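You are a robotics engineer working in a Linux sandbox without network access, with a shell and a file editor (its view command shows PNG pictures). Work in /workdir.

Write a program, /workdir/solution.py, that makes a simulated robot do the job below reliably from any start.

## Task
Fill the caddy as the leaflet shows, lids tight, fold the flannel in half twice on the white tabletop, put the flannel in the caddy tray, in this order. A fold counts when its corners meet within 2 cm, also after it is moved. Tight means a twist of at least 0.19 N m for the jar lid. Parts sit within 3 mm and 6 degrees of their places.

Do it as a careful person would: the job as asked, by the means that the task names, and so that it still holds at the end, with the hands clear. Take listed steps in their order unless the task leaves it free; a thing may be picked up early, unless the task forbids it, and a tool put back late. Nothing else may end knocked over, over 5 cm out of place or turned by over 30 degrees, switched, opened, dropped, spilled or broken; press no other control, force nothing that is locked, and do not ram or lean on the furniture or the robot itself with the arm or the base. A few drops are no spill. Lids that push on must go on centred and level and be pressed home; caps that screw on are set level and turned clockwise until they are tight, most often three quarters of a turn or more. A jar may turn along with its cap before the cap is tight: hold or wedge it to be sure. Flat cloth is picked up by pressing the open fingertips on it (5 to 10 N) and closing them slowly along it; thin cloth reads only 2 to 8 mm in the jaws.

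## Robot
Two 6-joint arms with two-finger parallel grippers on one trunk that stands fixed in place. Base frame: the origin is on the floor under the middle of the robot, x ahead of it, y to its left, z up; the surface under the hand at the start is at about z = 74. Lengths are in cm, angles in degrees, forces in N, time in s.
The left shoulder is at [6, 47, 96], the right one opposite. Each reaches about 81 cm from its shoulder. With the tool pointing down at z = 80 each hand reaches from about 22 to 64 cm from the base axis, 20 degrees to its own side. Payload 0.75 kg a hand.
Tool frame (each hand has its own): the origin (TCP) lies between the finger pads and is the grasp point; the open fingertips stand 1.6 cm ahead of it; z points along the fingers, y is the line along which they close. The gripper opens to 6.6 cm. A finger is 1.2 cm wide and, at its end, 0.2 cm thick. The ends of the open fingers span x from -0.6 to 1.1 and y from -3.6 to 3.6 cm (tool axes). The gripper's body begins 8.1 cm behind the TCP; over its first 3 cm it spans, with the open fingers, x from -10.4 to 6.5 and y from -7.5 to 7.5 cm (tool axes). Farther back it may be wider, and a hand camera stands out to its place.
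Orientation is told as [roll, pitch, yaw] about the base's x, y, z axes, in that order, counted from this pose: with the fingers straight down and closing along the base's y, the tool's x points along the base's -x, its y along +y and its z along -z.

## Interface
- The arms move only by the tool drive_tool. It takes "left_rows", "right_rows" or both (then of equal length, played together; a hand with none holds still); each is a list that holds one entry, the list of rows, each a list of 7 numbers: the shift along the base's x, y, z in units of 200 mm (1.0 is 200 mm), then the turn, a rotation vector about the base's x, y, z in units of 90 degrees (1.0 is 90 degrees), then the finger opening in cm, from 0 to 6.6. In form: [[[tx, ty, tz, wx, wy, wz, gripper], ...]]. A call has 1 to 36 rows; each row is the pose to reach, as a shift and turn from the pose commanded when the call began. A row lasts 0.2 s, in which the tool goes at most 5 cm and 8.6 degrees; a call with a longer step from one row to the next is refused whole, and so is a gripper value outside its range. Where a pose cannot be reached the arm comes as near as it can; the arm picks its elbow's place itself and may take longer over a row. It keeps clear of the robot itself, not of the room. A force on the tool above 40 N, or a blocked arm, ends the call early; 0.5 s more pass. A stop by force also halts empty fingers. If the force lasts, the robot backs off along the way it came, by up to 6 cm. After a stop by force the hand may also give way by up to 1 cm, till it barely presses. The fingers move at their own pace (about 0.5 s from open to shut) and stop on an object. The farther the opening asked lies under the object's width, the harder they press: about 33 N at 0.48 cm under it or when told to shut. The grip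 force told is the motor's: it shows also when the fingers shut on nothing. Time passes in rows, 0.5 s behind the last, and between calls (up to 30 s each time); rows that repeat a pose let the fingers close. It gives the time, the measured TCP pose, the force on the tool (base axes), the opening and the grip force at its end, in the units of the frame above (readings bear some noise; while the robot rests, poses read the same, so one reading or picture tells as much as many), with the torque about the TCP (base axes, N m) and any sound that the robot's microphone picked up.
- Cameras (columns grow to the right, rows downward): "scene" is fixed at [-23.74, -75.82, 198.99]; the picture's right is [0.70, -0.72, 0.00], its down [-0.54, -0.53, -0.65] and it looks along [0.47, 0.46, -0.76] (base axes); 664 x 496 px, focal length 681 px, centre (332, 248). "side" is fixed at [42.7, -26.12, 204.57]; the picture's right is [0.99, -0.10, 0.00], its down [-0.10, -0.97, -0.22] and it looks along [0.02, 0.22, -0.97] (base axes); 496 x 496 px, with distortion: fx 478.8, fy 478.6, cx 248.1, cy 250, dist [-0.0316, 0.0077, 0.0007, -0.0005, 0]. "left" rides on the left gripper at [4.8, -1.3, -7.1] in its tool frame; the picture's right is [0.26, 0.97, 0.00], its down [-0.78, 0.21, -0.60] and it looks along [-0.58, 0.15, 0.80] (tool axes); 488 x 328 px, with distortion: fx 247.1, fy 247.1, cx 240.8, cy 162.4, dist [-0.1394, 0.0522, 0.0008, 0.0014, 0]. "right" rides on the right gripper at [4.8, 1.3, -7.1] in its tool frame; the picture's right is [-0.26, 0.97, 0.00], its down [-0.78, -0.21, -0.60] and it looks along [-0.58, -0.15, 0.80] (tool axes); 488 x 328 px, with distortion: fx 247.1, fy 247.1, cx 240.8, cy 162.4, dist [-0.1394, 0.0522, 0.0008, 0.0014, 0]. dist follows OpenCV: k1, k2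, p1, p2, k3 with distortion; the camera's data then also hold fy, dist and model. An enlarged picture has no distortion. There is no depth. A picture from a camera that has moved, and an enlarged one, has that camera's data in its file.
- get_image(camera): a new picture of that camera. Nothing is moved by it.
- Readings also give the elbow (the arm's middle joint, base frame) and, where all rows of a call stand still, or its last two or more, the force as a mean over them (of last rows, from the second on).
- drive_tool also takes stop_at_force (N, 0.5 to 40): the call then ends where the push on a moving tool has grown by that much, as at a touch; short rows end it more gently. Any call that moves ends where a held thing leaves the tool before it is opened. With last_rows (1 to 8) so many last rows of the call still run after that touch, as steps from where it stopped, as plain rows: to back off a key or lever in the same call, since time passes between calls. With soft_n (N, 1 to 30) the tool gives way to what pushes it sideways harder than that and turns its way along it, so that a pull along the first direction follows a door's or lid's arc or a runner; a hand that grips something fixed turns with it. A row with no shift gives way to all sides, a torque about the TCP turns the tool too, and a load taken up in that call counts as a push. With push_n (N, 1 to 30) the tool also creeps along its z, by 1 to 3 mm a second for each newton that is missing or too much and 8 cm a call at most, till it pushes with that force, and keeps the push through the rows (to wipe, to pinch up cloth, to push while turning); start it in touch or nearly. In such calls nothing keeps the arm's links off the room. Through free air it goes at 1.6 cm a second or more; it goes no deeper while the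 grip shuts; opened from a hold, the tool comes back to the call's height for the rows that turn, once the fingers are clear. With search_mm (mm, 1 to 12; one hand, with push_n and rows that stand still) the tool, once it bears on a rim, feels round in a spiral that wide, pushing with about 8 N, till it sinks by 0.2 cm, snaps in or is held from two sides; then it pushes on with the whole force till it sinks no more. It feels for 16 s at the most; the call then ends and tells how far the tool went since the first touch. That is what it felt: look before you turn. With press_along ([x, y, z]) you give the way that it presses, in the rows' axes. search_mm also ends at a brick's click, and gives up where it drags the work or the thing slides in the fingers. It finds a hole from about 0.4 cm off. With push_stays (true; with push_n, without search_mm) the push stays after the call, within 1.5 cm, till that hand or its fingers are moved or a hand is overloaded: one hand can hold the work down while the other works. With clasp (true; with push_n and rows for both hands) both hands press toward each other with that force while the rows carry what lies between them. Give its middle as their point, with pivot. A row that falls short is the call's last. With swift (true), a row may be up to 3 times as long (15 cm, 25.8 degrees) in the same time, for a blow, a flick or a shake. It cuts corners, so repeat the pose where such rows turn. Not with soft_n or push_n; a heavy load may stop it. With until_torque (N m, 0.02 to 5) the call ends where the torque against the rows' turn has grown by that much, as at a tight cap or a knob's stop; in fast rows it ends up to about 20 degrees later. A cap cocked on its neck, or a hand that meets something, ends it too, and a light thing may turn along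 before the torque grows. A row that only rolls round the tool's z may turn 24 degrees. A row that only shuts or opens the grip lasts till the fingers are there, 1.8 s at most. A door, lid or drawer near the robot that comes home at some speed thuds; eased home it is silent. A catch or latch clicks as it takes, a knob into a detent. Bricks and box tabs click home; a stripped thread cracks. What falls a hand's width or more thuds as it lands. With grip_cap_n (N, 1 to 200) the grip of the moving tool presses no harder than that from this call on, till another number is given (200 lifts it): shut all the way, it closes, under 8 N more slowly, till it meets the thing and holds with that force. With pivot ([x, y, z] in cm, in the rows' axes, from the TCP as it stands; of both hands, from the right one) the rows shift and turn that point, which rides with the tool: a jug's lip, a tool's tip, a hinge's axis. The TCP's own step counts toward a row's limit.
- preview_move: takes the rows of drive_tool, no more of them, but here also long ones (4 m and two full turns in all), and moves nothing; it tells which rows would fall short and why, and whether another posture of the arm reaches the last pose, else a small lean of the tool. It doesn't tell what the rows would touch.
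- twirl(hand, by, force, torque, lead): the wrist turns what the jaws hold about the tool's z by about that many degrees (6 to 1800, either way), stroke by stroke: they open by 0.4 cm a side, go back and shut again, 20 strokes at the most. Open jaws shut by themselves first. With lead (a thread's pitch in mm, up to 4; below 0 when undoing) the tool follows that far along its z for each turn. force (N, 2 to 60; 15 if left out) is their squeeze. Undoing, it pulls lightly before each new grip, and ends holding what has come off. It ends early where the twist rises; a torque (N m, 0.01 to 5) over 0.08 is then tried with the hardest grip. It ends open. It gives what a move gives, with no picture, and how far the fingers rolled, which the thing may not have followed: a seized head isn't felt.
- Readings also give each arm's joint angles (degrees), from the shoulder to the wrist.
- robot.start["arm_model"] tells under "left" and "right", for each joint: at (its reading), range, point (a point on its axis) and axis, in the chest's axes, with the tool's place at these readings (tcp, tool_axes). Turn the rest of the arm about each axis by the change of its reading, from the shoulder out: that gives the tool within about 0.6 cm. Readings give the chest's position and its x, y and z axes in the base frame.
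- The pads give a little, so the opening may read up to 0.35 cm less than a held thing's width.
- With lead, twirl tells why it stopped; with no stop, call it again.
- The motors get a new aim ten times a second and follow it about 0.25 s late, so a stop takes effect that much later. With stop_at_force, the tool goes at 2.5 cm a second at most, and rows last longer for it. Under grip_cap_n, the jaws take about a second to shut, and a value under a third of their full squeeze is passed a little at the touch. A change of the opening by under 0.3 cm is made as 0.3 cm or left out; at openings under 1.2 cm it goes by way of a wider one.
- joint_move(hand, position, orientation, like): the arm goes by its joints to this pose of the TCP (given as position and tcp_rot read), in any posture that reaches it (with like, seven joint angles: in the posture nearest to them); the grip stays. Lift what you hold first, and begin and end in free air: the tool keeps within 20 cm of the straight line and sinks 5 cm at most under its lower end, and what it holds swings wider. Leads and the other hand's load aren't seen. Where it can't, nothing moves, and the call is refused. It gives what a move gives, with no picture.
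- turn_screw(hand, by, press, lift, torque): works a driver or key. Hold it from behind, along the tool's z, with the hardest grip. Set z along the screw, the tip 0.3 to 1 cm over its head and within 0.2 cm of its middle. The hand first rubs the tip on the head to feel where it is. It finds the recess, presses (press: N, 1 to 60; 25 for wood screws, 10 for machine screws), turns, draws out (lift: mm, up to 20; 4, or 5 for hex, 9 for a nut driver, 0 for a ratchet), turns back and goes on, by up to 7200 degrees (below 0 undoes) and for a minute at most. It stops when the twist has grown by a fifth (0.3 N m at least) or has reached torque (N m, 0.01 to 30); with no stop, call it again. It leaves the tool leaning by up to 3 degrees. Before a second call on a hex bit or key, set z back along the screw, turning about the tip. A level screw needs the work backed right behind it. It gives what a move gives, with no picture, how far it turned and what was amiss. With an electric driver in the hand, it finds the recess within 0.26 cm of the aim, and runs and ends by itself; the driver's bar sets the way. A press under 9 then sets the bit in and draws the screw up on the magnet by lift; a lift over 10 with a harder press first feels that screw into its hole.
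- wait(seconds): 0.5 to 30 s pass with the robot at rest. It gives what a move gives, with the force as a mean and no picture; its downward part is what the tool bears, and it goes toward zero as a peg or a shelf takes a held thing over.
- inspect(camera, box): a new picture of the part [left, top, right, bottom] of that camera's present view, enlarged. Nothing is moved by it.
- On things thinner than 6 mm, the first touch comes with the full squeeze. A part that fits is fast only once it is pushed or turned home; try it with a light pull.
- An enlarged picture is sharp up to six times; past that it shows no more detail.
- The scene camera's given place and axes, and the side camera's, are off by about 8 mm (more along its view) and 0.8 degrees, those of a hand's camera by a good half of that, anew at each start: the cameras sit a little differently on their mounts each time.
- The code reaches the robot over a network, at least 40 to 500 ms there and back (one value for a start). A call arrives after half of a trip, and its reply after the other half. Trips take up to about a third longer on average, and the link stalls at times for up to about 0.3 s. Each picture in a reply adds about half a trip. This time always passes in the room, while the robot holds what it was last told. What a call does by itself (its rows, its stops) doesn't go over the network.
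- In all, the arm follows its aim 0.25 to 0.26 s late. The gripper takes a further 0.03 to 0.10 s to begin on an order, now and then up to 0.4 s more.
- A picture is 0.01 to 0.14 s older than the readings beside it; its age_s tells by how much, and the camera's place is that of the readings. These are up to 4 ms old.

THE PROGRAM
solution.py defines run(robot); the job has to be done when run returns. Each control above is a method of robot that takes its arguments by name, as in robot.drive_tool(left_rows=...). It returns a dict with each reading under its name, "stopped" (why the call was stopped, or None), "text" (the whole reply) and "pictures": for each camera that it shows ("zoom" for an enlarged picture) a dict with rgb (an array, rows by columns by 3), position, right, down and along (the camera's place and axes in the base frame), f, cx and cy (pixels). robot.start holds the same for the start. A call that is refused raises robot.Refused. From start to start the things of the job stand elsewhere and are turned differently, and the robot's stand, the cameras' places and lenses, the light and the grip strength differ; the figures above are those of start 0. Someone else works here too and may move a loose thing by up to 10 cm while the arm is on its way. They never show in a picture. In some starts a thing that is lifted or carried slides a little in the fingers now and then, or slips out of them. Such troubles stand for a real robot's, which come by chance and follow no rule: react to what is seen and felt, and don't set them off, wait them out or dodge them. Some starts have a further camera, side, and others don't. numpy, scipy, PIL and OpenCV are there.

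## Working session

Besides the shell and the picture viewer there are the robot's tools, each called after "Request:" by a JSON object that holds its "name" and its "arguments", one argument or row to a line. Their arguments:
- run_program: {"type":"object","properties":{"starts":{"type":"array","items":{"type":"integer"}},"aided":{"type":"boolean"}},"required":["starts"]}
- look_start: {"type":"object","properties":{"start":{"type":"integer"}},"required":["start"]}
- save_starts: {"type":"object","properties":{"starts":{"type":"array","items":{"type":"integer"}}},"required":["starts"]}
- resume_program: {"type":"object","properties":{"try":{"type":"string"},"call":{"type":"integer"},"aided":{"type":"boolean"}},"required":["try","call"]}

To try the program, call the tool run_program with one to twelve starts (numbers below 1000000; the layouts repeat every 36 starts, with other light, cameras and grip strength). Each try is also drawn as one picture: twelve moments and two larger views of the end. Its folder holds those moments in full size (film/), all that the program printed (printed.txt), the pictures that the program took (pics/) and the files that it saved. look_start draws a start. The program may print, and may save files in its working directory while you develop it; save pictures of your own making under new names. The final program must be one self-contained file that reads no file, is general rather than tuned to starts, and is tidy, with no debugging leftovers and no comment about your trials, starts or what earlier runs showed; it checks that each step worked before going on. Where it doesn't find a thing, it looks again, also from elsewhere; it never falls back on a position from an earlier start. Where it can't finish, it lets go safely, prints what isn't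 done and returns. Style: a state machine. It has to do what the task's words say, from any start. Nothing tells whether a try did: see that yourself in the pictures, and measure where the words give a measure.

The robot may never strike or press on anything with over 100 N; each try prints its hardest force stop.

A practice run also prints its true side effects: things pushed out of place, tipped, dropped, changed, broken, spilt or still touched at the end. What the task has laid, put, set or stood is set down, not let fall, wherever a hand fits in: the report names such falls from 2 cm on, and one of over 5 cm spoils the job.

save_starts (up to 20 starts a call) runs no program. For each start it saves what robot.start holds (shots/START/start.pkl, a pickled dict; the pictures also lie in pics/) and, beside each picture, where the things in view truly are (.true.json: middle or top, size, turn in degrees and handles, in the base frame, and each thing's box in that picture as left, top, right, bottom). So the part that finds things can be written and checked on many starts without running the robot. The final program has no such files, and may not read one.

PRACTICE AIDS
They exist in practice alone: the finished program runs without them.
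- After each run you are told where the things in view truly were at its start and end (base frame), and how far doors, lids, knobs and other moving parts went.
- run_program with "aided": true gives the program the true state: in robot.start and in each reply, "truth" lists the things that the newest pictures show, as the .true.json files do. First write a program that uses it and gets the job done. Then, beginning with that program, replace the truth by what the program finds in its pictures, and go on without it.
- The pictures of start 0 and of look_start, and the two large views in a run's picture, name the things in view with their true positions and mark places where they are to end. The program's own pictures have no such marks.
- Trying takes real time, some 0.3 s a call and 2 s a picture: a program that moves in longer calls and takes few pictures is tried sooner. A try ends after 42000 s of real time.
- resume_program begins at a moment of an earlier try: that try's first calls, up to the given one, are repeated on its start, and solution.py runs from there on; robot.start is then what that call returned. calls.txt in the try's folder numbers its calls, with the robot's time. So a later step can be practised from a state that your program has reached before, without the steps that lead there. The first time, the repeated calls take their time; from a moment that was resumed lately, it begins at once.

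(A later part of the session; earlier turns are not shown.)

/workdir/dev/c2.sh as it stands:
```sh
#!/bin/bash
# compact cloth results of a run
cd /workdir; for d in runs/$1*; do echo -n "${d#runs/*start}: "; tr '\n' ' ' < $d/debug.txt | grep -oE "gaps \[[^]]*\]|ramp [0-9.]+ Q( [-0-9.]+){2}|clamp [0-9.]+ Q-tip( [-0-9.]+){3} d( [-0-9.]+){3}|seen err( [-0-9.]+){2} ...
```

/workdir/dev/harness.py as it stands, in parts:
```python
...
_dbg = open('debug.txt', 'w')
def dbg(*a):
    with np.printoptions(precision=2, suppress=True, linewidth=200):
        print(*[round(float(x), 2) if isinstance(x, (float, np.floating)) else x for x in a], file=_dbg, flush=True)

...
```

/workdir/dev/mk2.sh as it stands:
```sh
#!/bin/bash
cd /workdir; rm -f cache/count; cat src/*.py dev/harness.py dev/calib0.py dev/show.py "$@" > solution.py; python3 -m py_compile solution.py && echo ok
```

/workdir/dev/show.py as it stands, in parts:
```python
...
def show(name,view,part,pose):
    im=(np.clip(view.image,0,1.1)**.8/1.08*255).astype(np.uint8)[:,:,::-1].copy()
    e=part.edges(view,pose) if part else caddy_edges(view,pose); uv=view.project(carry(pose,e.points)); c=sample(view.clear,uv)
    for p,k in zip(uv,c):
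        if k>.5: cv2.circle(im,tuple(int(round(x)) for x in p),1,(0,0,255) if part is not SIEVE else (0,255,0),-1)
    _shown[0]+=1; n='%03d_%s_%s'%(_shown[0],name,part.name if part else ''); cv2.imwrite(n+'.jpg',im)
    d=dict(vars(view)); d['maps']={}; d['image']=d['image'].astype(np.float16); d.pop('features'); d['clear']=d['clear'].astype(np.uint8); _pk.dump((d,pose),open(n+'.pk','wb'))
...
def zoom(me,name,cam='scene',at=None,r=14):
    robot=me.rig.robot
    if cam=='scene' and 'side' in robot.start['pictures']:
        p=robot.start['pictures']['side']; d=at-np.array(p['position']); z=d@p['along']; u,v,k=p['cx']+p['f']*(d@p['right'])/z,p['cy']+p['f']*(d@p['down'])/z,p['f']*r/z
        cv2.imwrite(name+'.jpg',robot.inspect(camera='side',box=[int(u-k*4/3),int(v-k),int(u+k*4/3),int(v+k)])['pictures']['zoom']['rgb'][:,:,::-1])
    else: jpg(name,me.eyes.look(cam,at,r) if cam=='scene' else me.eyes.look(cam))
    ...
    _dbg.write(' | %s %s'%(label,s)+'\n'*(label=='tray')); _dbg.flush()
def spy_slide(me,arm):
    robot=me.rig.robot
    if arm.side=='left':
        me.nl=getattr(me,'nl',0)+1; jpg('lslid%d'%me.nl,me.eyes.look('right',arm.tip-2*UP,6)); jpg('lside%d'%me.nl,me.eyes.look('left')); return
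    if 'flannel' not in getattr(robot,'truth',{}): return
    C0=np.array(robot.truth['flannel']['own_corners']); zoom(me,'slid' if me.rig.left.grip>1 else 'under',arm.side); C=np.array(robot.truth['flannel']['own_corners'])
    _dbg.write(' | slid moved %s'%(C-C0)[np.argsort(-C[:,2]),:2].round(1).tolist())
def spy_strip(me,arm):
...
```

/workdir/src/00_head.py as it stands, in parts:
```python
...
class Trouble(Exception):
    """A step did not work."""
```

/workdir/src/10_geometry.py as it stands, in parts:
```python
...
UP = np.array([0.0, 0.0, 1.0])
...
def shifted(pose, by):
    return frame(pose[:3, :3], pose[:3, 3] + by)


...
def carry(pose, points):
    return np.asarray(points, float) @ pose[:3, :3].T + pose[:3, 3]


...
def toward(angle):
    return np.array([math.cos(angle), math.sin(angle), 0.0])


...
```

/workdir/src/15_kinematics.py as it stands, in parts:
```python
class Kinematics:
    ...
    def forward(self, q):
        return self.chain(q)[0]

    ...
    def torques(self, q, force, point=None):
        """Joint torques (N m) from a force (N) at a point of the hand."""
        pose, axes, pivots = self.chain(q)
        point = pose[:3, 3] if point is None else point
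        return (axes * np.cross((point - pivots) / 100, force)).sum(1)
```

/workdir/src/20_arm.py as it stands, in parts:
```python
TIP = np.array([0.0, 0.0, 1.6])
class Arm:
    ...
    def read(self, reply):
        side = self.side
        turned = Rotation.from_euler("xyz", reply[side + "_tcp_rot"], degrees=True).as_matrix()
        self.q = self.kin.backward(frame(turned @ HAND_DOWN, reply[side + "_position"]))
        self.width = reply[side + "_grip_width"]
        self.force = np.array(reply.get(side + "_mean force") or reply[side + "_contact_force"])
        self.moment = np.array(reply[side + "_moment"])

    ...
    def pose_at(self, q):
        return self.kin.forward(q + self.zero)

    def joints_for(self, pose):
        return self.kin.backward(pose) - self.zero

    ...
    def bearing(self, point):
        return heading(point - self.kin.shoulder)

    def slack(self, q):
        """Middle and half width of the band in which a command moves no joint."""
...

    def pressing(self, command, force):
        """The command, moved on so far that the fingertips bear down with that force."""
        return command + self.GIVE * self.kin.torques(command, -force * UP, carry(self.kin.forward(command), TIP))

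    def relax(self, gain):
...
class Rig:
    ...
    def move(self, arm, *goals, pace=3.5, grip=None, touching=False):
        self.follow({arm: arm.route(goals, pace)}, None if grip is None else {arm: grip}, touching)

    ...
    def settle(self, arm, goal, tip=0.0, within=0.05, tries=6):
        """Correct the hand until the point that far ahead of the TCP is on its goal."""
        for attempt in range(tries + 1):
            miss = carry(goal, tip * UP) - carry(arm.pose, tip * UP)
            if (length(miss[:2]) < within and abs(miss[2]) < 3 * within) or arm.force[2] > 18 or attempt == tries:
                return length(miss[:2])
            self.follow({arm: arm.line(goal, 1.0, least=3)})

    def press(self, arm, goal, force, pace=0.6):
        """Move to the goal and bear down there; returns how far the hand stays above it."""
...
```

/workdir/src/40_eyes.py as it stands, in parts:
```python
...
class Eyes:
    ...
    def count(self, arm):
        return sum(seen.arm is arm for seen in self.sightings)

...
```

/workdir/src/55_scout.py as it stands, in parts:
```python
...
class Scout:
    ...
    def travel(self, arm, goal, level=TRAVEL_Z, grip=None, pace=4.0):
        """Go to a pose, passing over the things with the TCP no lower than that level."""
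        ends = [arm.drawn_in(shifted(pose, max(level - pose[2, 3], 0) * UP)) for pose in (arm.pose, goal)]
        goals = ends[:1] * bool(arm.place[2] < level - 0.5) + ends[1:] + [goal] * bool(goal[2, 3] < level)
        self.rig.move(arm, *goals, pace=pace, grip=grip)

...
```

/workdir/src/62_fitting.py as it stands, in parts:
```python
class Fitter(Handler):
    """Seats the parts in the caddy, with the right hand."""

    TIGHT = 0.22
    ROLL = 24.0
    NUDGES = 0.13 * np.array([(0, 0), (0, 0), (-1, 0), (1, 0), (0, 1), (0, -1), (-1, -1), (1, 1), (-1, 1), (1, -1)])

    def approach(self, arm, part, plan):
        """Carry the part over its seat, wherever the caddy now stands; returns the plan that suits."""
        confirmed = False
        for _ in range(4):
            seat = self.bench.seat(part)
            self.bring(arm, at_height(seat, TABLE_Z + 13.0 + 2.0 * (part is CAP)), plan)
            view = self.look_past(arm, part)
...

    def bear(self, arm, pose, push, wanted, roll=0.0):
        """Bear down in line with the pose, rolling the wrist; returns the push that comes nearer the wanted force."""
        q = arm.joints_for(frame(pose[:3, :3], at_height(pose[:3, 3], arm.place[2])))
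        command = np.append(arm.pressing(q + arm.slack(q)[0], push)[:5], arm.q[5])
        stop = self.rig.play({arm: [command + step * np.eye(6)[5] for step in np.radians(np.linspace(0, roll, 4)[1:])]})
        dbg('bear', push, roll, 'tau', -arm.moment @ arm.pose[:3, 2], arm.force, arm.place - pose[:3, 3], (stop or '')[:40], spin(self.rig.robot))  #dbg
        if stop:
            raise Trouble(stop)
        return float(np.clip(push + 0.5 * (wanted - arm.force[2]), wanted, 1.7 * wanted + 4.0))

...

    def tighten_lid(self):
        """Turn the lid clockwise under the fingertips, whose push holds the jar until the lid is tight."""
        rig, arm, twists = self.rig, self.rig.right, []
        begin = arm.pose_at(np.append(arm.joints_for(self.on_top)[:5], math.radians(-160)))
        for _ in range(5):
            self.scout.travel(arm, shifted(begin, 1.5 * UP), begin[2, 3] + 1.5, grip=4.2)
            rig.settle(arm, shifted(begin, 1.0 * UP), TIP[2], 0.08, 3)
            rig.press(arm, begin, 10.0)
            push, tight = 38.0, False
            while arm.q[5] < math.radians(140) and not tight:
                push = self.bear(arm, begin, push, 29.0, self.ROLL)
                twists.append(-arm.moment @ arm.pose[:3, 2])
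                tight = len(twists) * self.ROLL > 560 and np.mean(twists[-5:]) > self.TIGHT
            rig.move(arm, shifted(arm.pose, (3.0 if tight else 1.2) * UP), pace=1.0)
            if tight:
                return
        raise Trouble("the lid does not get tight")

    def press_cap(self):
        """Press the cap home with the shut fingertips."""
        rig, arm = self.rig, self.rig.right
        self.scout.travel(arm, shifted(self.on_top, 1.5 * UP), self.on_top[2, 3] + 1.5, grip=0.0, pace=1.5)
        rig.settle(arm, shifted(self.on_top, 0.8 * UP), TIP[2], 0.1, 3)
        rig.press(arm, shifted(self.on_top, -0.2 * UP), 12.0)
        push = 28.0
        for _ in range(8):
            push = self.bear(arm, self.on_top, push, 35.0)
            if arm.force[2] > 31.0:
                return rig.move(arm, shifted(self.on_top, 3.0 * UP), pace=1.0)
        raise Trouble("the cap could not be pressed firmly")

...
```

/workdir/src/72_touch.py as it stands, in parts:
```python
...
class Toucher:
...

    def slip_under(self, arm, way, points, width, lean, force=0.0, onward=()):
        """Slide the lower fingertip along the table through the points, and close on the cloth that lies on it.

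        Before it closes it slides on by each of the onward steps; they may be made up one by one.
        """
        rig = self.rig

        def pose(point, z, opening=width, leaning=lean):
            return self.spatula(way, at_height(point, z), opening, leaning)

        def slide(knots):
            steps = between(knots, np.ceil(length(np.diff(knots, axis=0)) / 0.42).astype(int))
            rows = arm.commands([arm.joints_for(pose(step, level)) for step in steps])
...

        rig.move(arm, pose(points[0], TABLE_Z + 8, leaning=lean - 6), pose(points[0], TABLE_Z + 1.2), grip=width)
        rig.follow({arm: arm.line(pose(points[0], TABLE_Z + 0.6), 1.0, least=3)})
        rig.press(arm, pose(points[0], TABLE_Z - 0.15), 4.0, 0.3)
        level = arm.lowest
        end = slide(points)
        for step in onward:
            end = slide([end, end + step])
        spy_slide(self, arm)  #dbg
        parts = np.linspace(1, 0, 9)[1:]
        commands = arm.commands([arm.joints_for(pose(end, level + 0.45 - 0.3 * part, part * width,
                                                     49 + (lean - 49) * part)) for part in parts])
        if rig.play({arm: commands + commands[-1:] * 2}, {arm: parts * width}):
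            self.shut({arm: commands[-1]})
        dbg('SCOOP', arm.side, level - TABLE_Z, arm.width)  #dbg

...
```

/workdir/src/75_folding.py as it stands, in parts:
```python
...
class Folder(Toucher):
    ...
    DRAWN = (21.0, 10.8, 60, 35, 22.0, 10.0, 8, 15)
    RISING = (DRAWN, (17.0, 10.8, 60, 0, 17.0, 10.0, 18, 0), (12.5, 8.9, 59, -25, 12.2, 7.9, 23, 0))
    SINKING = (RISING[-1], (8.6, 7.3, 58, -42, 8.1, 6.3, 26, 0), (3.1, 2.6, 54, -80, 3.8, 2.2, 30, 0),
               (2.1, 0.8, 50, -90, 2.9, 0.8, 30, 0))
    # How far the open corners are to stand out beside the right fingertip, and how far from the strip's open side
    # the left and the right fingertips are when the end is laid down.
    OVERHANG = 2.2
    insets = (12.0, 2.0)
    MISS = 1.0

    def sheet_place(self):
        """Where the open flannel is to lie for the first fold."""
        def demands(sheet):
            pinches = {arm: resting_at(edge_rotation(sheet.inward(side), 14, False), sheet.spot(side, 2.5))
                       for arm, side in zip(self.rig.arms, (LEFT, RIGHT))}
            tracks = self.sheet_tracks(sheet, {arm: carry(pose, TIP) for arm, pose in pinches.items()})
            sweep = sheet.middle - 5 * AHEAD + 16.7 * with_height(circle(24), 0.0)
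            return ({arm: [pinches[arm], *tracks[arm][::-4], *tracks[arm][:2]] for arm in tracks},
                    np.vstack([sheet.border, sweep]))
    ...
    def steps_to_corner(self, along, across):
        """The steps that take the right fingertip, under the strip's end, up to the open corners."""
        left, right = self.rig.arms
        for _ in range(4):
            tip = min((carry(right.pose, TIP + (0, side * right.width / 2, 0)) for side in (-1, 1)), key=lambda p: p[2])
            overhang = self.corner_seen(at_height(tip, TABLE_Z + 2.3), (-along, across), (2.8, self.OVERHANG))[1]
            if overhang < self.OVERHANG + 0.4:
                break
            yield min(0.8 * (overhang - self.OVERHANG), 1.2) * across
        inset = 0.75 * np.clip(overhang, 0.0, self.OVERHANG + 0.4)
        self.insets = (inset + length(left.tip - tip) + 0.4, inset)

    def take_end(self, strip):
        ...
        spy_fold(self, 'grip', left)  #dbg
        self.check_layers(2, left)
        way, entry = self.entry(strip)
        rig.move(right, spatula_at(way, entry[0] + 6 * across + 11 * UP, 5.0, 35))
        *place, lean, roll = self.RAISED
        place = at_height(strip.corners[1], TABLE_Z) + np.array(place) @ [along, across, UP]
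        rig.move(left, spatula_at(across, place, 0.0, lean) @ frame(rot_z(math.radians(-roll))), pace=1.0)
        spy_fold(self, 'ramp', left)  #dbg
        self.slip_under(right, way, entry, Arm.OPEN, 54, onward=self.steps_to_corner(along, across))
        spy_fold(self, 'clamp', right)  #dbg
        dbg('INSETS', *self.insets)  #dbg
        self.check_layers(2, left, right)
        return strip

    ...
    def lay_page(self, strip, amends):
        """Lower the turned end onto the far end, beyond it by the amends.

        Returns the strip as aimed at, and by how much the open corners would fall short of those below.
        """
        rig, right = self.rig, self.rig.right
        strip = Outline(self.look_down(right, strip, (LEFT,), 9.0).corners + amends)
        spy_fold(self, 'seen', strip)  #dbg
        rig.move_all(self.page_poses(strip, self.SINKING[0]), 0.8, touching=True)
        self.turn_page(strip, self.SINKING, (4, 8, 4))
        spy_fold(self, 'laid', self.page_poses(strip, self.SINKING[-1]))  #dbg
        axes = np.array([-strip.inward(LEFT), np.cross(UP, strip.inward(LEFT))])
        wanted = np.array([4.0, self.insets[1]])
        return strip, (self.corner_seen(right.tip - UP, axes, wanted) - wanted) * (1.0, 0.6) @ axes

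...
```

```bash
cd /workdir; python3 - <<'E'
import re
def sub(f,a,b):
    s=open(f).read(); assert s.count(a)==1,(f,a,s.count(a)); open(f,'w').write(s.replace(a,b))
sub('src/72_touch.py','''width, lean, force=0.0, onward=()):
        """Slide the lower fingertip along the table through the points, and close on the cloth that lies on it.

        Before it closes it slides on by each of the onward steps; they may be made up one by one.
''','''width, lean, force=0.0, onward=(), lift=0.0):
        """Slide the lower fingertip along the table through the points, and close on the cloth that lies on it.

        Before it closes it slides on by each of the onward steps, which may be made up one by one, and it rises by
        the lift, which lets a corner that drags on the table spring out.
''')
sub('src/72_touch.py','''        spy_slide(self, arm)  #dbg
        parts =''','''        spy_slide(self, arm)  #dbg
        if lift:
            end, level = end + 0.3 * lift * way, level + lift
            rig.move(arm, pose(end, level), pace=0.6, touching=True)
            spy_slide(self, arm, 'lifted')  #dbg
        parts =''')
sub('src/75_folding.py','onward=self.steps_to_corner(along, across))','onward=self.steps_to_corner(along, across), lift=self.LIFT)')
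sub('src/75_folding.py','''    MISS = 1.0
''','''    MISS = 1.0
    LIFT = 1.6
''')
sub('src/75_folding.py','inset = 0.75 * np.clip(overhang, 0.0, self.OVERHANG + 0.4)\n','inset = 0.75 * np.clip(overhang, 0.0, self.OVERHANG + 0.4) + 0.4\n')
sub('src/75_folding.py','wanted = np.array([4.0, self.insets[1]])','wanted = np.array([4.0, self.insets[1] - 0.3])')
sub('dev/show.py','def spy_slide(me,arm):','def spy_slide(me,arm,name=None):')
sub('dev/show.py',"zoom(me,'slid' if me.rig.left.grip>1 else 'under',arm.side)","zoom(me,name or ('slid' if me.rig.left.grip>1 else 'under'),arm.side)")
sub('dev/show.py',"""    _dbg.write(' | slid moved""","""    if me.rig.left.grip<1 and hasattr(me,'_o'): _dbg.write(' | %s d %s'%(name or 'under',' '.join('%.1f'%x for x in C[me._o[0]]-C[me._o[1]])))
    _dbg.write(' | slid moved""")
sub('dev/c2.sh','|clamp [0-9.]+ Q-tip','|(under|lifted) d( [-0-9.]+){3}|clamp [0-9.]+ Q-tip')

sub('src/20_arm.py','''    def pressing(self, command, force):
        """The command, moved on so far that the fingertips bear down with that force."""
        return command + self.GIVE * self.kin.torques(command, -force * UP, carry(self.kin.forward(command), TIP))
''','''    def pressing(self, command, force, outward=0.0):
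        """The command, moved on so far that the fingertips bear down, and away from the shoulder, with these forces."""
        tip = carry(self.kin.forward(command), TIP)
        return command + self.GIVE * self.kin.torques(command, outward * toward(self.bearing(tip)) - force * UP, tip)
''')
sub('src/62_fitting.py','def bear(self, arm, pose, push, wanted, roll=0.0):','def bear(self, arm, pose, push, wanted, roll=0.0, outward=0.0):')
sub('src/62_fitting.py','arm.pressing(q + arm.slack(q)[0], push)[:5]','arm.pressing(q + arm.slack(q)[0], push, outward)[:5]')
s=open('src/62_fitting.py').read()
a=s.index('    def tighten_lid'); b=s.index('    def press_cap')
s=s[:a]+'''    def turn_lid(self, steps, outward=0.0):
        """One clockwise stroke with the fingertips bearing on the lid; returns the twist felt at each step."""
        rig, arm, push, twists = self.rig, self.rig.right, 38.0, []
        begin = arm.pose_at(np.append(arm.joints_for(self.on_top)[:5], math.radians(-160)))
        self.scout.travel(arm, shifted(begin, 1.5 * UP), begin[2, 3] + 1.5, grip=4.1)
        rig.settle(arm, shifted(begin, 1.0 * UP), TIP[2], 0.08, 3)
        rig.press(arm, begin, 10.0)
        for step in range(steps):
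            push = self.bear(arm, begin, push, 30.0, self.ROLL, outward * min(step / 2, 1))
            twists.append(-arm.moment @ arm.pose[:3, 2])
        rig.move(arm, shifted(arm.pose, 1.2 * UP), pace=1.0)
        return twists

    def tighten_lid(self):
        """Screw the lid down. The fingers' push holds the jar, and in the end wedges it against the side of its hole.

        The twist counts from what the wrist feels while the lid still runs freely.
        """
        for stroke in range(4):
            twists = self.turn_lid(13)
            if self.idle_twist is None:
                self.idle_twist = np.median(twists[:8])
            if stroke and np.mean(twists[-3:]) - self.idle_twist > self.TIGHT / 3:
                break
        else:
            raise Trouble("the lid does not get tight")
        for outward in (9.0, 11.0, 13.0):
            twist = np.mean(self.turn_lid(8, outward)[-4:]) - self.idle_twist
            dbg('WEDGE', outward, np.mean(twists[-3:]) - self.idle_twist, twist)  #dbg
            if twist > self.TIGHT:
                return
        print(f"the lid is as tight as the fingers get it, yet its twist reads only {twist:.2f} N m")

'''+s[b:]
s=s.replace('''    TIGHT = 0.22
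    ROLL = 24.0
''','''    TIGHT = 0.21
    ROLL = 24.0
    idle_twist = None
''')
open('src/62_fitting.py','w').write(s)
E
cat > dev/tq42.py <<'E'
import glob,re,sys,numpy as np
for d in sorted(sum((glob.glob('runs/%s_*'%r) for r in sys.argv[1:]),[])):
    R=[]; out=''
    for l in open(d+'/debug.txt'):
        if l.startswith('bear') and ' 24.0 tau' in l:
            v=[float(x) for x in re.findall(r'-?\d+\.?\d*',l)]
            if len(v)==11: R.append(v)
            else: out+=' STOP'
        if l.startswith('WEDGE'):
            A=np.array(R); rel=np.degrees(np.unwrap(np.radians(A[:,9]))); w=l.split()
            out+=' | %s: %.2f->%.2f turn %.0f+%.0f F %.0f side %.0f off %.2f'%(w[1],float(w[2]),float(w[3]),rel[-9]-rel[0],rel[-1]-rel[-9],np.linalg.norm(A[-8:,3:6],axis=1).max(),np.linalg.norm(A[-4:,3:5].mean(0)),np.linalg.norm(A[-1,6:8]))
    print(d[-5:],len(R),out)
E
dev/mk2.sh dev/exp88.py
```

```text
ok
```

Request:
{"name": "run_program", "arguments": {
  "starts": [10069,10070,10071,10072,10073,10074,10075,10076,10077,10078,10079,10080],
  "aided": true
}}

```text
start 10069: the program ran to its end; ended at 1117 s after 580 calls; force stops 0; side effects: none; picture: runs/175_start10069/film.png
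truly, at the start (base frame, cm): caddy middle [42.2, -31.5, 75.5], turned -66.0 degrees; soaking jar middle [30.8, 26.0, 76.8], turned 155.0 degrees; ring sieve middle [39.4, 28.4, 76.3], turned 116.0 degrees; silver wash bottle middle [23.6, 35.7, 78.5], turned -170.0 degrees; eye loupe middle [22.7, 18.9, 76.2], turned 177.0 degrees; ring brush middle [23.1, 40.5, 78.5], turned -92.0 degrees; jar lid middle [51.4, 38.4, 74.7], turned -68.0 degrees; bottle cap middle [23.4, -10.4, 75.0], turned 41.0 degrees; flannel middle [43.2, 4.5, 74.2], its own corners [[26.9, 17.2, 74.1], [29.9, -11.2, 74.3], [59.5, -8.3, 74.1], [56.6, 20.2, 74.1]], 96% lying open; white tabletop top [51.2, 7.5, 74.0], turned -90.0 degrees; caddy tray top [46.4, -29.6, 74.8], turned -66.0 degrees; leaflet middle [71.2, -8.5, 87.3], turned -91.0 degrees
truly, at the end (base frame, cm): caddy middle [42.2, -31.4, 75.5], turned -67.0 degrees; soaking jar middle [30.5, -29.5, 77.6], turned 96.0 degrees; ring sieve middle [30.6, -29.6, 77.5], turned 45.0 degrees; silver wash bottle middle [31.5, -36.9, 79.3], turned 157.0 degrees; eye loupe middle [34.1, -43.0, 77.0], turned 124.0 degrees; ring brush middle [37.3, -37.9, 79.3], turned -66.0 degrees; jar lid middle [30.5, -29.5, 80.0], turned 93.0 degrees; bottle cap middle [31.5, -36.9, 83.4], turned -94.0 degrees; flannel middle [47.0, -28.8, 75.3], its own corners [[43.1, -37.2, 74.9], [42.1, -38.0, 75.6], [43.0, -38.4, 75.2], [42.6, -37.5, 75.1]], 26% lying open; white tabletop top [51.2, 7.5, 74.0], turned -90.0 degrees; caddy tray top [46.4, -29.6, 74.8], turned -67.0 degrees
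done

start 10070: the program ran to its end; ended at 1071 s after 608 calls; force stops 0; side effects: none; picture: runs/175_start10070/film.png
truly, at the start (base frame, cm): caddy middle [47.1, -30.4, 75.5], turned -90.0 degrees; soaking jar middle [28.0, 0.3, 76.8], turned -167.0 degrees; ring sieve middle [29.7, 24.1, 76.3], turned 88.0 degrees; silver wash bottle middle [51.5, 23.5, 78.5], turned -78.0 degrees; eye loupe middle [33.5, 35.8, 76.2], turned 126.0 degrees; ring brush middle [49.9, 37.4, 78.5], turned -67.0 degrees; jar lid middle [38.0, 47.1, 74.7], turned 103.0 degrees; bottle cap middle [58.4, 37.9, 75.0], turned -174.0 degrees; flannel middle [50.4, 3.6, 74.2], its own corners [[34.5, 16.7, 74.1], [36.8, -11.7, 74.3], [66.4, -9.6, 74.1], [64.2, 19.0, 74.1]], 97% lying open; white tabletop top [56.2, 7.5, 74.0], turned -90.0 degrees; caddy tray top [51.7, -30.3, 74.8], turned -90.0 degrees
truly, at the end (base frame, cm): caddy middle [47.1, -30.4, 75.5], turned -90.0 degrees; soaking jar middle [37.1, -24.1, 77.6], turned 152.0 degrees; ring sieve middle [37.2, -24.1, 77.5], turned 25.0 degrees; silver wash bottle middle [35.2, -31.2, 79.3], turned -139.0 degrees; eye loupe middle [35.2, -37.8, 77.0], turned 63.0 degrees; ring brush middle [40.1, -34.4, 79.3], turned -64.0 degrees; jar lid middle [37.1, -24.1, 80.0], turned -152.0 degrees; bottle cap middle [35.2, -31.2, 83.4], turned -121.0 degrees; flannel middle [52.2, -30.7, 75.2], its own corners [[44.9, -37.3, 74.9], [44.7, -36.9, 75.8], [45.7, -37.9, 75.5], [44.9, -37.8, 75.1]], 26% lying open; white tabletop top [56.2, 7.5, 74.0], turned -90.0 degrees; caddy tray top [51.7, -30.3, 74.8], turned -90.0 degrees
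done

start 10071: the program ran to its end; ended at 1107 s after 644 calls; force stops 0; side effects: none; picture: runs/175_start10071/film.png
truly, at the start (base frame, cm): caddy middle [35.3, -31.3, 75.5], turned 180.0 degrees; soaking jar middle [25.1, 24.8, 76.8], turned 134.0 degrees; ring sieve middle [31.8, 47.3, 76.3], turned 127.0 degrees; silver wash bottle middle [51.9, 37.3, 78.5], turned -59.0 degrees; eye loupe middle [23.0, -2.0, 76.2], turned -56.0 degrees; ring brush middle [36.7, 35.0, 78.5], turned -58.0 degrees; jar lid middle [30.5, 39.2, 74.7], turned -79.0 degrees; bottle cap middle [42.8, 29.8, 75.0], turned -42.0 degrees; flannel middle [43.2, 4.5, 74.2], its own corners [[26.9, 17.2, 74.1], [29.9, -11.2, 74.3], [59.5, -8.3, 74.1], [56.6, 20.2, 74.1]], 96% lying open; white tabletop top [51.2, 7.5, 74.0], turned -90.0 degrees; caddy tray top [35.3, -35.9, 74.8], turned 180.0 degrees; leaflet middle [71.3, -13.1, 87.3], turned -87.0 degrees
truly, at the end (base frame, cm): caddy middle [35.3, -31.3, 75.5], turned 180.0 degrees; soaking jar middle [41.8, -21.3, 77.6], turned 73.0 degrees; ring sieve middle [41.7, -21.4, 77.5], turned 44.0 degrees; silver wash bottle middle [34.6, -19.2, 79.3], turned -72.0 degrees; eye loupe middle [28.0, -19.3, 77.0], turned -28.0 degrees; ring brush middle [31.3, -24.2, 79.3], turned -127.0 degrees; jar lid middle [41.8, -21.3, 80.0], turned 144.0 degrees; bottle cap middle [34.6, -19.2, 83.4], turned 139.0 degrees; flannel middle [34.8, -35.8, 75.2], its own corners [[40.6, -43.1, 74.9], [42.1, -43.2, 75.6], [42.2, -42.8, 75.2], [40.9, -43.4, 75.0]], 26% lying open; white tabletop top [51.2, 7.5, 74.0], turned -90.0 degrees; caddy tray top [35.3, -35.9, 74.8], turned 180.0 degrees
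seat: the jar has swung in the fingers
done

start 10072: the program ran to its end; ended at 1097 s after 629 calls; force stops 0; side effects: none; picture: runs/175_start10072/film.png
truly, at the start (base frame, cm): caddy middle [46.0, -28.0, 75.5], turned -111.0 degrees; soaking jar middle [43.9, 39.5, 76.8], turned 95.0 degrees; ring sieve middle [40.6, 51.8, 76.3], turned -97.0 degrees; silver wash bottle middle [42.0, 24.0, 78.5], turned -130.0 degrees; eye loupe middle [28.2, 22.4, 76.2], turned -179.0 degrees; ring brush middle [44.7, 29.5, 78.5], turned -63.0 degrees; jar lid middle [33.4, 38.3, 74.7], turned -66.0 degrees; bottle cap middle [29.0, 14.8, 75.0], turned -98.0 degrees; flannel middle [46.7, 4.6, 74.2], its own corners [[30.2, 17.1, 74.1], [33.7, -11.3, 74.3], [63.2, -8.0, 74.1], [59.8, 20.5, 74.1]], 97% lying open; white tabletop top [56.2, 7.5, 74.0], turned -90.0 degrees; caddy tray top [50.3, -29.7, 74.8], turned -111.0 degrees
truly, at the end (base frame, cm): caddy middle [46.0, -28.0, 75.5], turned -111.0 degrees; soaking jar middle [39.0, -18.4, 77.6], turned -7.0 degrees; ring sieve middle [39.0, -18.3, 77.5], turned 142.0 degrees; silver wash bottle middle [34.5, -24.4, 79.3], turned 121.0 degrees; eye loupe middle [32.1, -30.5, 77.0], turned 128.0 degrees; ring brush middle [38.0, -29.1, 79.3], turned -66.0 degrees; jar lid middle [39.0, -18.4, 80.0], turned 57.0 degrees; bottle cap middle [34.5, -24.4, 83.4], turned -126.0 degrees; flannel middle [50.1, -29.6, 75.3], its own corners [[42.0, -34.2, 74.9], [40.8, -33.2, 75.6], [41.1, -34.5, 75.2], [41.7, -34.2, 75.1]], 28% lying open; white tabletop top [56.2, 7.5, 74.0], turned -90.0 degrees; caddy tray top [50.3, -29.7, 74.8], turned -111.0 degrees
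done

start 10073: the program ran to its end; ended at 1009 s after 624 calls; force stops 0; side effects: none; picture: runs/175_start10073/film.png
truly, at the start (base frame, cm): caddy middle [38.9, -25.7, 75.5], turned -85.0 degrees; soaking jar middle [54.9, 45.4, 76.8], turned 147.0 degrees; ring sieve middle [38.3, 35.3, 76.3], turned -93.0 degrees; silver wash bottle middle [29.9, 54.0, 78.5], turned 157.0 degrees; eye loupe middle [47.9, 24.1, 76.2], turned 46.0 degrees; ring brush middle [43.7, 31.5, 78.5], turned -112.0 degrees; jar lid middle [31.2, 26.8, 74.7], turned 2.0 degrees; bottle cap middle [38.5, 21.1, 75.0], turned -83.0 degrees; flannel middle [48.2, 4.5, 74.2], its own corners [[31.9, 17.2, 74.1], [34.9, -11.2, 74.3], [64.5, -8.3, 74.1], [61.6, 20.2, 74.1]], 96% lying open; white tabletop top [56.2, 7.5, 74.0], turned -90.0 degrees; caddy tray top [43.5, -25.2, 74.8], turned -85.0 degrees
truly, at the end (base frame, cm): caddy middle [38.9, -25.6, 75.5], turned -85.0 degrees; soaking jar middle [28.4, -20.1, 77.6], turned -15.0 degrees; ring sieve middle [28.3, -20.0, 77.5], turned -138.0 degrees; silver wash bottle middle [27.0, -27.5, 79.3], turned 62.0 degrees; eye loupe middle [27.7, -34.0, 77.0], turned 2.0 degrees; ring brush middle [32.3, -30.2, 79.3], turned -104.0 degrees; jar lid middle [28.4, -20.1, 80.0], turned 148.0 degrees; bottle cap middle [27.0, -27.5, 83.4], turned -110.0 degrees; flannel middle [44.3, -26.0, 75.2], its own corners [[37.4, -33.1, 74.9], [37.6, -31.3, 77.1], [37.3, -32.9, 75.3], [37.7, -33.6, 75.0]], 26% lying open; white tabletop top [56.2, 7.5, 74.0], turned -90.0 degrees; caddy tray top [43.5, -25.2, 74.8], turned -85.0 degrees
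done

start 10074: the program ran to its end; ended at 930 s after 570 calls; force stops 0; side effects: none; picture: runs/175_start10074/film.png
truly, at the start (base frame, cm): caddy middle [48.0, -29.3, 75.5], turned -111.0 degrees; soaking jar middle [36.5, 25.0, 76.8], turned 170.0 degrees; ring sieve middle [45.7, 22.0, 76.3], turned 159.0 degrees; silver wash bottle middle [28.8, 3.6, 78.5], turned 72.0 degrees; eye loupe middle [30.8, 51.5, 76.2], turned -13.0 degrees; ring brush middle [46.5, 43.8, 78.5], turned -119.0 degrees; jar lid middle [39.7, 38.5, 74.7], turned 161.0 degrees; bottle cap middle [32.1, -9.9, 75.0], turned 22.0 degrees; flannel middle [48.2, 4.5, 74.2], its own corners [[31.9, 17.2, 74.1], [34.9, -11.2, 74.3], [64.5, -8.3, 74.1], [61.6, 20.2, 74.1]], 96% lying open; white tabletop top [56.2, 7.5, 74.0], turned -90.0 degrees; caddy tray top [52.3, -31.0, 74.8], turned -111.0 degrees
truly, at the end (base frame, cm): caddy middle [48.0, -29.3, 75.5], turned -111.0 degrees; soaking jar middle [41.0, -19.6, 77.6], turned -47.0 degrees; ring sieve middle [40.9, -19.8, 77.5], turned -68.0 degrees; silver wash bottle middle [36.5, -25.6, 79.3], turned 44.0 degrees; eye loupe middle [34.1, -31.8, 77.0], turned -129.0 degrees; ring brush middle [40.0, -30.4, 79.3], turned -158.0 degrees; jar lid middle [41.0, -19.6, 80.0], turned -153.0 degrees; bottle cap middle [36.5, -25.6, 83.4], turned 13.0 degrees; flannel middle [52.5, -31.0, 75.2], its own corners [[43.4, -34.1, 74.9], [43.3, -35.0, 75.6], [43.5, -35.1, 75.2], [43.2, -34.8, 74.9]], 26% lying open; white tabletop top [56.2, 7.5, 74.0], turned -90.0 degrees; caddy tray top [52.3, -31.0, 74.8], turned -111.0 degrees
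done

start 10075: the program ran to its end; ended at 1152 s after 629 calls; force stops 0; side effects: none; picture: runs/175_start10075/film.png
truly, at the start (base frame, cm): caddy middle [42.1, -25.6, 75.5], turned 78.0 degrees; soaking jar middle [55.6, 42.2, 76.8], turned 145.0 degrees; ring sieve middle [30.5, -1.1, 76.3], turned -7.0 degrees; silver wash bottle middle [32.0, 33.3, 78.5], turned -149.0 degrees; eye loupe middle [47.0, 26.8, 76.2], turned -152.0 degrees; ring brush middle [34.2, 41.5, 78.5], turned -96.0 degrees; jar lid middle [28.5, 40.4, 74.7], turned -180.0 degrees; bottle cap middle [27.2, 24.6, 75.0], turned 117.0 degrees; flannel middle [48.2, 4.5, 74.2], its own corners [[31.9, 17.2, 74.1], [34.9, -11.2, 74.3], [64.5, -8.3, 74.1], [61.6, 20.2, 74.1]], 96% lying open; white tabletop top [56.2, 7.5, 74.0], turned -90.0 degrees; caddy tray top [37.6, -24.7, 74.8], turned 78.0 degrees
truly, at the end (base frame, cm): caddy middle [42.1, -25.6, 75.5], turned 79.0 degrees; soaking jar middle [50.6, -33.9, 77.6], turned -75.0 degrees; ring sieve middle [50.6, -34.1, 77.5], turned -87.0 degrees; silver wash bottle middle [54.0, -27.3, 79.3], turned 158.0 degrees; eye loupe middle [55.3, -20.7, 77.0], turned 25.0 degrees; ring brush middle [49.8, -23.1, 79.3], turned 142.0 degrees; jar lid middle [50.6, -33.9, 80.0], turned -94.0 degrees; bottle cap middle [54.0, -27.3, 83.4], turned 95.0 degrees; flannel middle [37.9, -24.8, 75.2], its own corners [[29.4, -29.5, 74.9], [29.3, -29.6, 75.6], [29.5, -30.4, 75.2], [29.3, -30.1, 75.0]], 26% lying open; white tabletop top [56.2, 7.5, 74.0], turned -90.0 degrees; caddy tray top [37.6, -24.7, 74.8], turned 79.0 degrees
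seat: the jar has shifted in the fingers
done

start 10076: the program ran to its end; ended at 388 s after 221 calls; force stops 0; side effects: soak jar on the floor; picture: runs/175_start10076/film.png
truly, at the start (base frame, cm): caddy middle [39.3, -28.4, 75.5], turned 10.0 degrees; soaking jar middle [35.3, 26.2, 76.8], turned -98.0 degrees; ring sieve middle [28.3, 18.8, 76.3], turned 75.0 degrees; silver wash bottle middle [52.5, 24.1, 78.5], turned 62.0 degrees; eye loupe middle [36.1, 35.3, 76.2], turned 44.0 degrees; ring brush middle [30.4, 41.1, 78.5], turned -120.0 degrees; jar lid middle [31.2, 53.3, 74.7], turned -32.0 degrees; bottle cap middle [29.7, 7.9, 75.0], turned 46.0 degrees; flannel middle [48.2, 4.5, 74.2], its own corners [[31.9, 17.2, 74.1], [34.9, -11.2, 74.3], [64.5, -8.3, 74.1], [61.6, 20.2, 74.1]], 96% lying open; white tabletop top [56.2, 7.5, 74.0], turned -90.0 degrees; caddy tray top [38.5, -23.9, 74.8], turned 10.0 degrees
truly, at the end (base frame, cm): caddy middle [39.3, -28.4, 75.5], turned 10.0 degrees; soaking jar middle [85.9, -21.8, 2.5], turned 145.0 degrees; ring sieve middle [28.6, 17.8, 76.3], turned 64.0 degrees; silver wash bottle middle [52.5, 24.1, 78.5], turned 62.0 degrees; eye loupe middle [36.1, 35.3, 76.2], turned 44.0 degrees; ring brush middle [30.4, 41.1, 78.5], turned -120.0 degrees; jar lid middle [31.2, 53.3, 74.7], turned -32.0 degrees; bottle cap middle [29.7, 7.9, 75.0], turned 46.0 degrees; flannel middle [48.2, 4.5, 74.2], its own corners [[31.9, 17.2, 74.1], [34.9, -11.2, 74.3], [64.5, -8.3, 74.1], [61.6, 20.2, 74.1]], 96% lying open; white tabletop top [56.2, 7.5, 74.0], turned -90.0 degrees; caddy tray top [38.5, -23.9, 74.8], turned 10.0 degrees; supply carton middle [80.5, 47.0,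 79.0], turned -87.0 degrees
hand_over: stopped in row 5 (left hand): the held thing left the tool; the commanded pose is now the measured one
survey: not found: jar
survey: not found: jar
survey: not found: jar
survey: not found: jar
survey: not found: jar
not done: seat the jar, seat the sieve, seat the lid, seat the bottle, seat the cap, seat the loupe, seat the brush, fold the flannel once, fold it again, put it in the tray

start 10077: the program ran to its end; ended at 1236 s after 623 calls; force stops 0; side effects: none; picture: runs/175_start10077/film.png
truly, at the start (base frame, cm): caddy middle [46.9, -31.0, 75.5], turned 70.0 degrees; soaking jar middle [32.6, 28.0, 76.8], turned -9.0 degrees; ring sieve middle [32.9, 40.0, 76.3], turned 20.0 degrees; silver wash bottle middle [48.6, 54.4, 78.5], turned 135.0 degrees; eye loupe middle [44.2, 34.2, 76.2], turned -122.0 degrees; ring brush middle [26.3, 32.2, 78.5], turned -59.0 degrees; jar lid middle [54.0, 41.6, 74.7], turned 42.0 degrees; bottle cap middle [50.0, 23.3, 75.0], turned -127.0 degrees; flannel middle [47.0, 6.3, 74.2], its own corners [[30.8, 19.1, 74.1], [33.7, -9.3, 74.3], [63.2, -6.6, 74.1], [60.5, 21.9, 74.1]], 97% lying open; white tabletop top [56.2, 7.5, 74.0], turned -90.0 degrees; caddy tray top [42.6, -29.5, 74.8], turned 70.0 degrees
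truly, at the end (base frame, cm): caddy middle [46.9, -31.0, 75.5], turned 70.0 degrees; soaking jar middle [54.1, -40.4, 77.6], turned 27.0 degrees; ring sieve middle [54.1, -40.3, 77.5], turned -89.0 degrees; silver wash bottle middle [58.6, -34.4, 79.3], turned 4.0 degrees; eye loupe middle [60.8, -28.3, 77.0], turned 52.0 degrees; ring brush middle [54.9, -29.7, 79.3], turned -165.0 degrees; jar lid middle [54.1, -40.4, 80.0], turned 125.0 degrees; bottle cap middle [58.6, -34.4, 83.4], turned -171.0 degrees; flannel middle [42.4, -29.8, 75.2], its own corners [[32.8, -32.7, 74.9], [33.3, -33.3, 75.6], [33.4, -33.3, 75.2], [32.9, -33.4, 74.9]], 26% lying open; white tabletop top [56.2, 7.5, 74.0], turned -90.0 degrees; caddy tray top [42.6, -29.4, 74.8], turned 70.0 degrees
done

start 10078: the program ran to its end; ended at 1022 s after 619 calls; force stops 0; side effects: none; picture: runs/175_start10078/film.png
truly, at the start (base frame, cm): caddy middle [38.4, -29.9, 75.5], turned 176.0 degrees; soaking jar middle [45.5, 52.9, 76.8], turned -68.0 degrees; ring sieve middle [51.7, 30.7, 76.3], turned 147.0 degrees; silver wash bottle middle [40.1, 33.0, 78.5], turned 33.0 degrees; eye loupe middle [32.5, 41.5, 76.2], turned -142.0 degrees; ring brush middle [50.9, 38.3, 78.5], turned -108.0 degrees; jar lid middle [33.5, 23.9, 74.7], turned 174.0 degrees; bottle cap middle [26.5, 34.5, 75.0], turned 87.0 degrees; flannel middle [47.3, 6.4, 74.2], its own corners [[31.2, 19.3, 74.1], [33.9, -9.2, 74.3], [63.5, -6.6, 74.1], [60.8, 22.0, 74.1]], 97% lying open; white tabletop top [56.2, 7.5, 74.0], turned -90.0 degrees; caddy tray top [38.1, -34.5, 74.8], turned 176.0 degrees
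truly, at the end (base frame, cm): caddy middle [38.4, -29.9, 75.5], turned 176.0 degrees; soaking jar middle [45.4, -20.3, 77.6], turned 168.0 degrees; silver wash bottle middle [38.4, -17.9, 79.3], turned -67.0 degrees; eye loupe middle [31.8, -17.4, 77.0], turned 131.0 degrees; ring brush middle [34.8, -22.6, 79.3], turned 151.0 degrees; jar lid middle [45.4, -20.3, 80.0], turned -50.0 degrees; bottle cap middle [38.4, -17.9, 83.4], turned 59.0 degrees; flannel middle [38.3, -34.5, 75.2], its own corners [[44.6, -42.4, 74.9], [44.6, -41.7, 75.6], [45.2, -41.5, 75.2], [44.9, -42.4, 75.0]], 27% lying open; white tabletop top [56.2, 7.5, 74.0], turned -90.0 degrees; caddy tray top [38.1, -34.5, 74.8], turned 176.0 degrees
done

start 10079: the program ran to its end; ended at 1086 s after 597 calls; force stops 0; side effects: none; picture: runs/175_start10079/film.png
truly, at the start (base frame, cm): caddy middle [43.5, -24.6, 75.5], turned -101.0 degrees; soaking jar middle [28.0, 5.0, 76.8], turned -158.0 degrees; ring sieve middle [35.1, 44.8, 76.3], turned -61.0 degrees; silver wash bottle middle [43.3, 38.1, 78.5], turned 72.0 degrees; eye loupe middle [51.5, 31.2, 76.2], turned -52.0 degrees; ring brush middle [34.6, 32.2, 78.5], turned -82.0 degrees; jar lid middle [53.0, 44.4, 74.7], turned 19.0 degrees; bottle cap middle [39.7, 22.4, 75.0], turned 150.0 degrees; flannel middle [48.2, 4.5, 74.2], its own corners [[31.9, 17.2, 74.1], [34.9, -11.2, 74.3], [64.5, -8.3, 74.1], [61.6, 20.2, 74.1]], 96% lying open; white tabletop top [56.2, 7.5, 74.0], turned -90.0 degrees; caddy tray top [48.0, -25.4, 74.8], turned -101.0 degrees; supply carton middle [80.5, 47.0, 79.0], turned -87.0 degrees
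truly, at the end (base frame, cm): caddy middle [43.5, -24.6, 75.5], turned -101.0 degrees; soaking jar middle [34.9, -16.4, 77.6], turned -2.0 degrees; ring sieve middle [34.8, -16.2, 77.5], turned 33.0 degrees; silver wash bottle middle [31.6, -23.2, 79.3], turned -6.0 degrees; eye loupe middle [30.3, -29.7, 77.0], turned -131.0 degrees; ring brush middle [35.9, -27.2, 79.3], turned -81.0 degrees; jar lid middle [34.9, -16.4, 80.0], turned 29.0 degrees; bottle cap middle [31.6, -23.2, 83.4], turned 127.0 degrees; flannel middle [48.7, -25.3, 75.3], its own corners [[40.6, -29.9, 74.9], [41.0, -28.7, 77.4], [40.0, -30.5, 75.2], [40.6, -30.5, 75.0]], 26% lying open; white tabletop top [56.2, 7.5, 74.0], turned -90.0 degrees; caddy tray top [48.0, -25.4, 74.8], turned -101.0 degrees
done

start 10080: the program ran to its end; ended at 1096 s after 627 calls; force stops 0; side effects: none; picture: runs/175_start10080/film.png
truly, at the start (base frame, cm): caddy middle [44.4, -29.0, 75.5], turned -68.0 degrees; soaking jar middle [36.8, 34.5, 76.8], turned 49.0 degrees; ring sieve middle [37.9, 56.6, 76.3], turned -4.0 degrees; silver wash bottle middle [39.3, 24.6, 78.5], turned 122.0 degrees; eye loupe middle [27.8, 15.1, 76.2], turned 4.0 degrees; ring brush middle [43.7, 37.4, 78.5], turned -106.0 degrees; jar lid middle [26.2, 40.6, 74.7], turned 100.0 degrees; bottle cap middle [53.2, 44.6, 75.0], turned -69.0 degrees; flannel middle [48.2, 4.5, 74.2], its own corners [[31.9, 17.2, 74.1], [34.9, -11.2, 74.3], [64.5, -8.3, 74.1], [61.6, 20.2, 74.1]], 96% lying open; white tabletop top [56.2, 7.5, 74.0], turned -90.0 degrees; caddy tray top [48.7, -27.3, 74.8], turned -68.0 degrees
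truly, at the end (base frame, cm): caddy middle [44.4, -29.0, 75.5], turned -68.0 degrees; soaking jar middle [32.7, -26.6, 77.6], turned -49.0 degrees; ring sieve middle [32.8, -26.7, 77.5], turned -35.0 degrees; silver wash bottle middle [33.6, -34.1, 79.3], turned 78.0 degrees; eye loupe middle [36.1, -40.3, 77.0], turned -10.0 degrees; ring brush middle [39.4, -35.2, 79.4], turned 154.0 degrees; jar lid middle [32.7, -26.6, 80.0], turned -143.0 degrees; bottle cap middle [33.6, -34.1, 83.4], turned -140.0 degrees; flannel middle [48.8, -27.5, 75.2], its own corners [[44.1, -36.4, 74.9], [44.5, -35.7, 76.8], [44.9, -36.3, 75.2], [44.4, -36.6, 75.0]], 26% lying open; white tabletop top [56.2, 7.5, 74.0], turned -90.0 degrees; caddy tray top [48.7, -27.3, 74.8], turned -68.0 degrees
fold_twice: the fingers do not hold the flannel as meant
done
```

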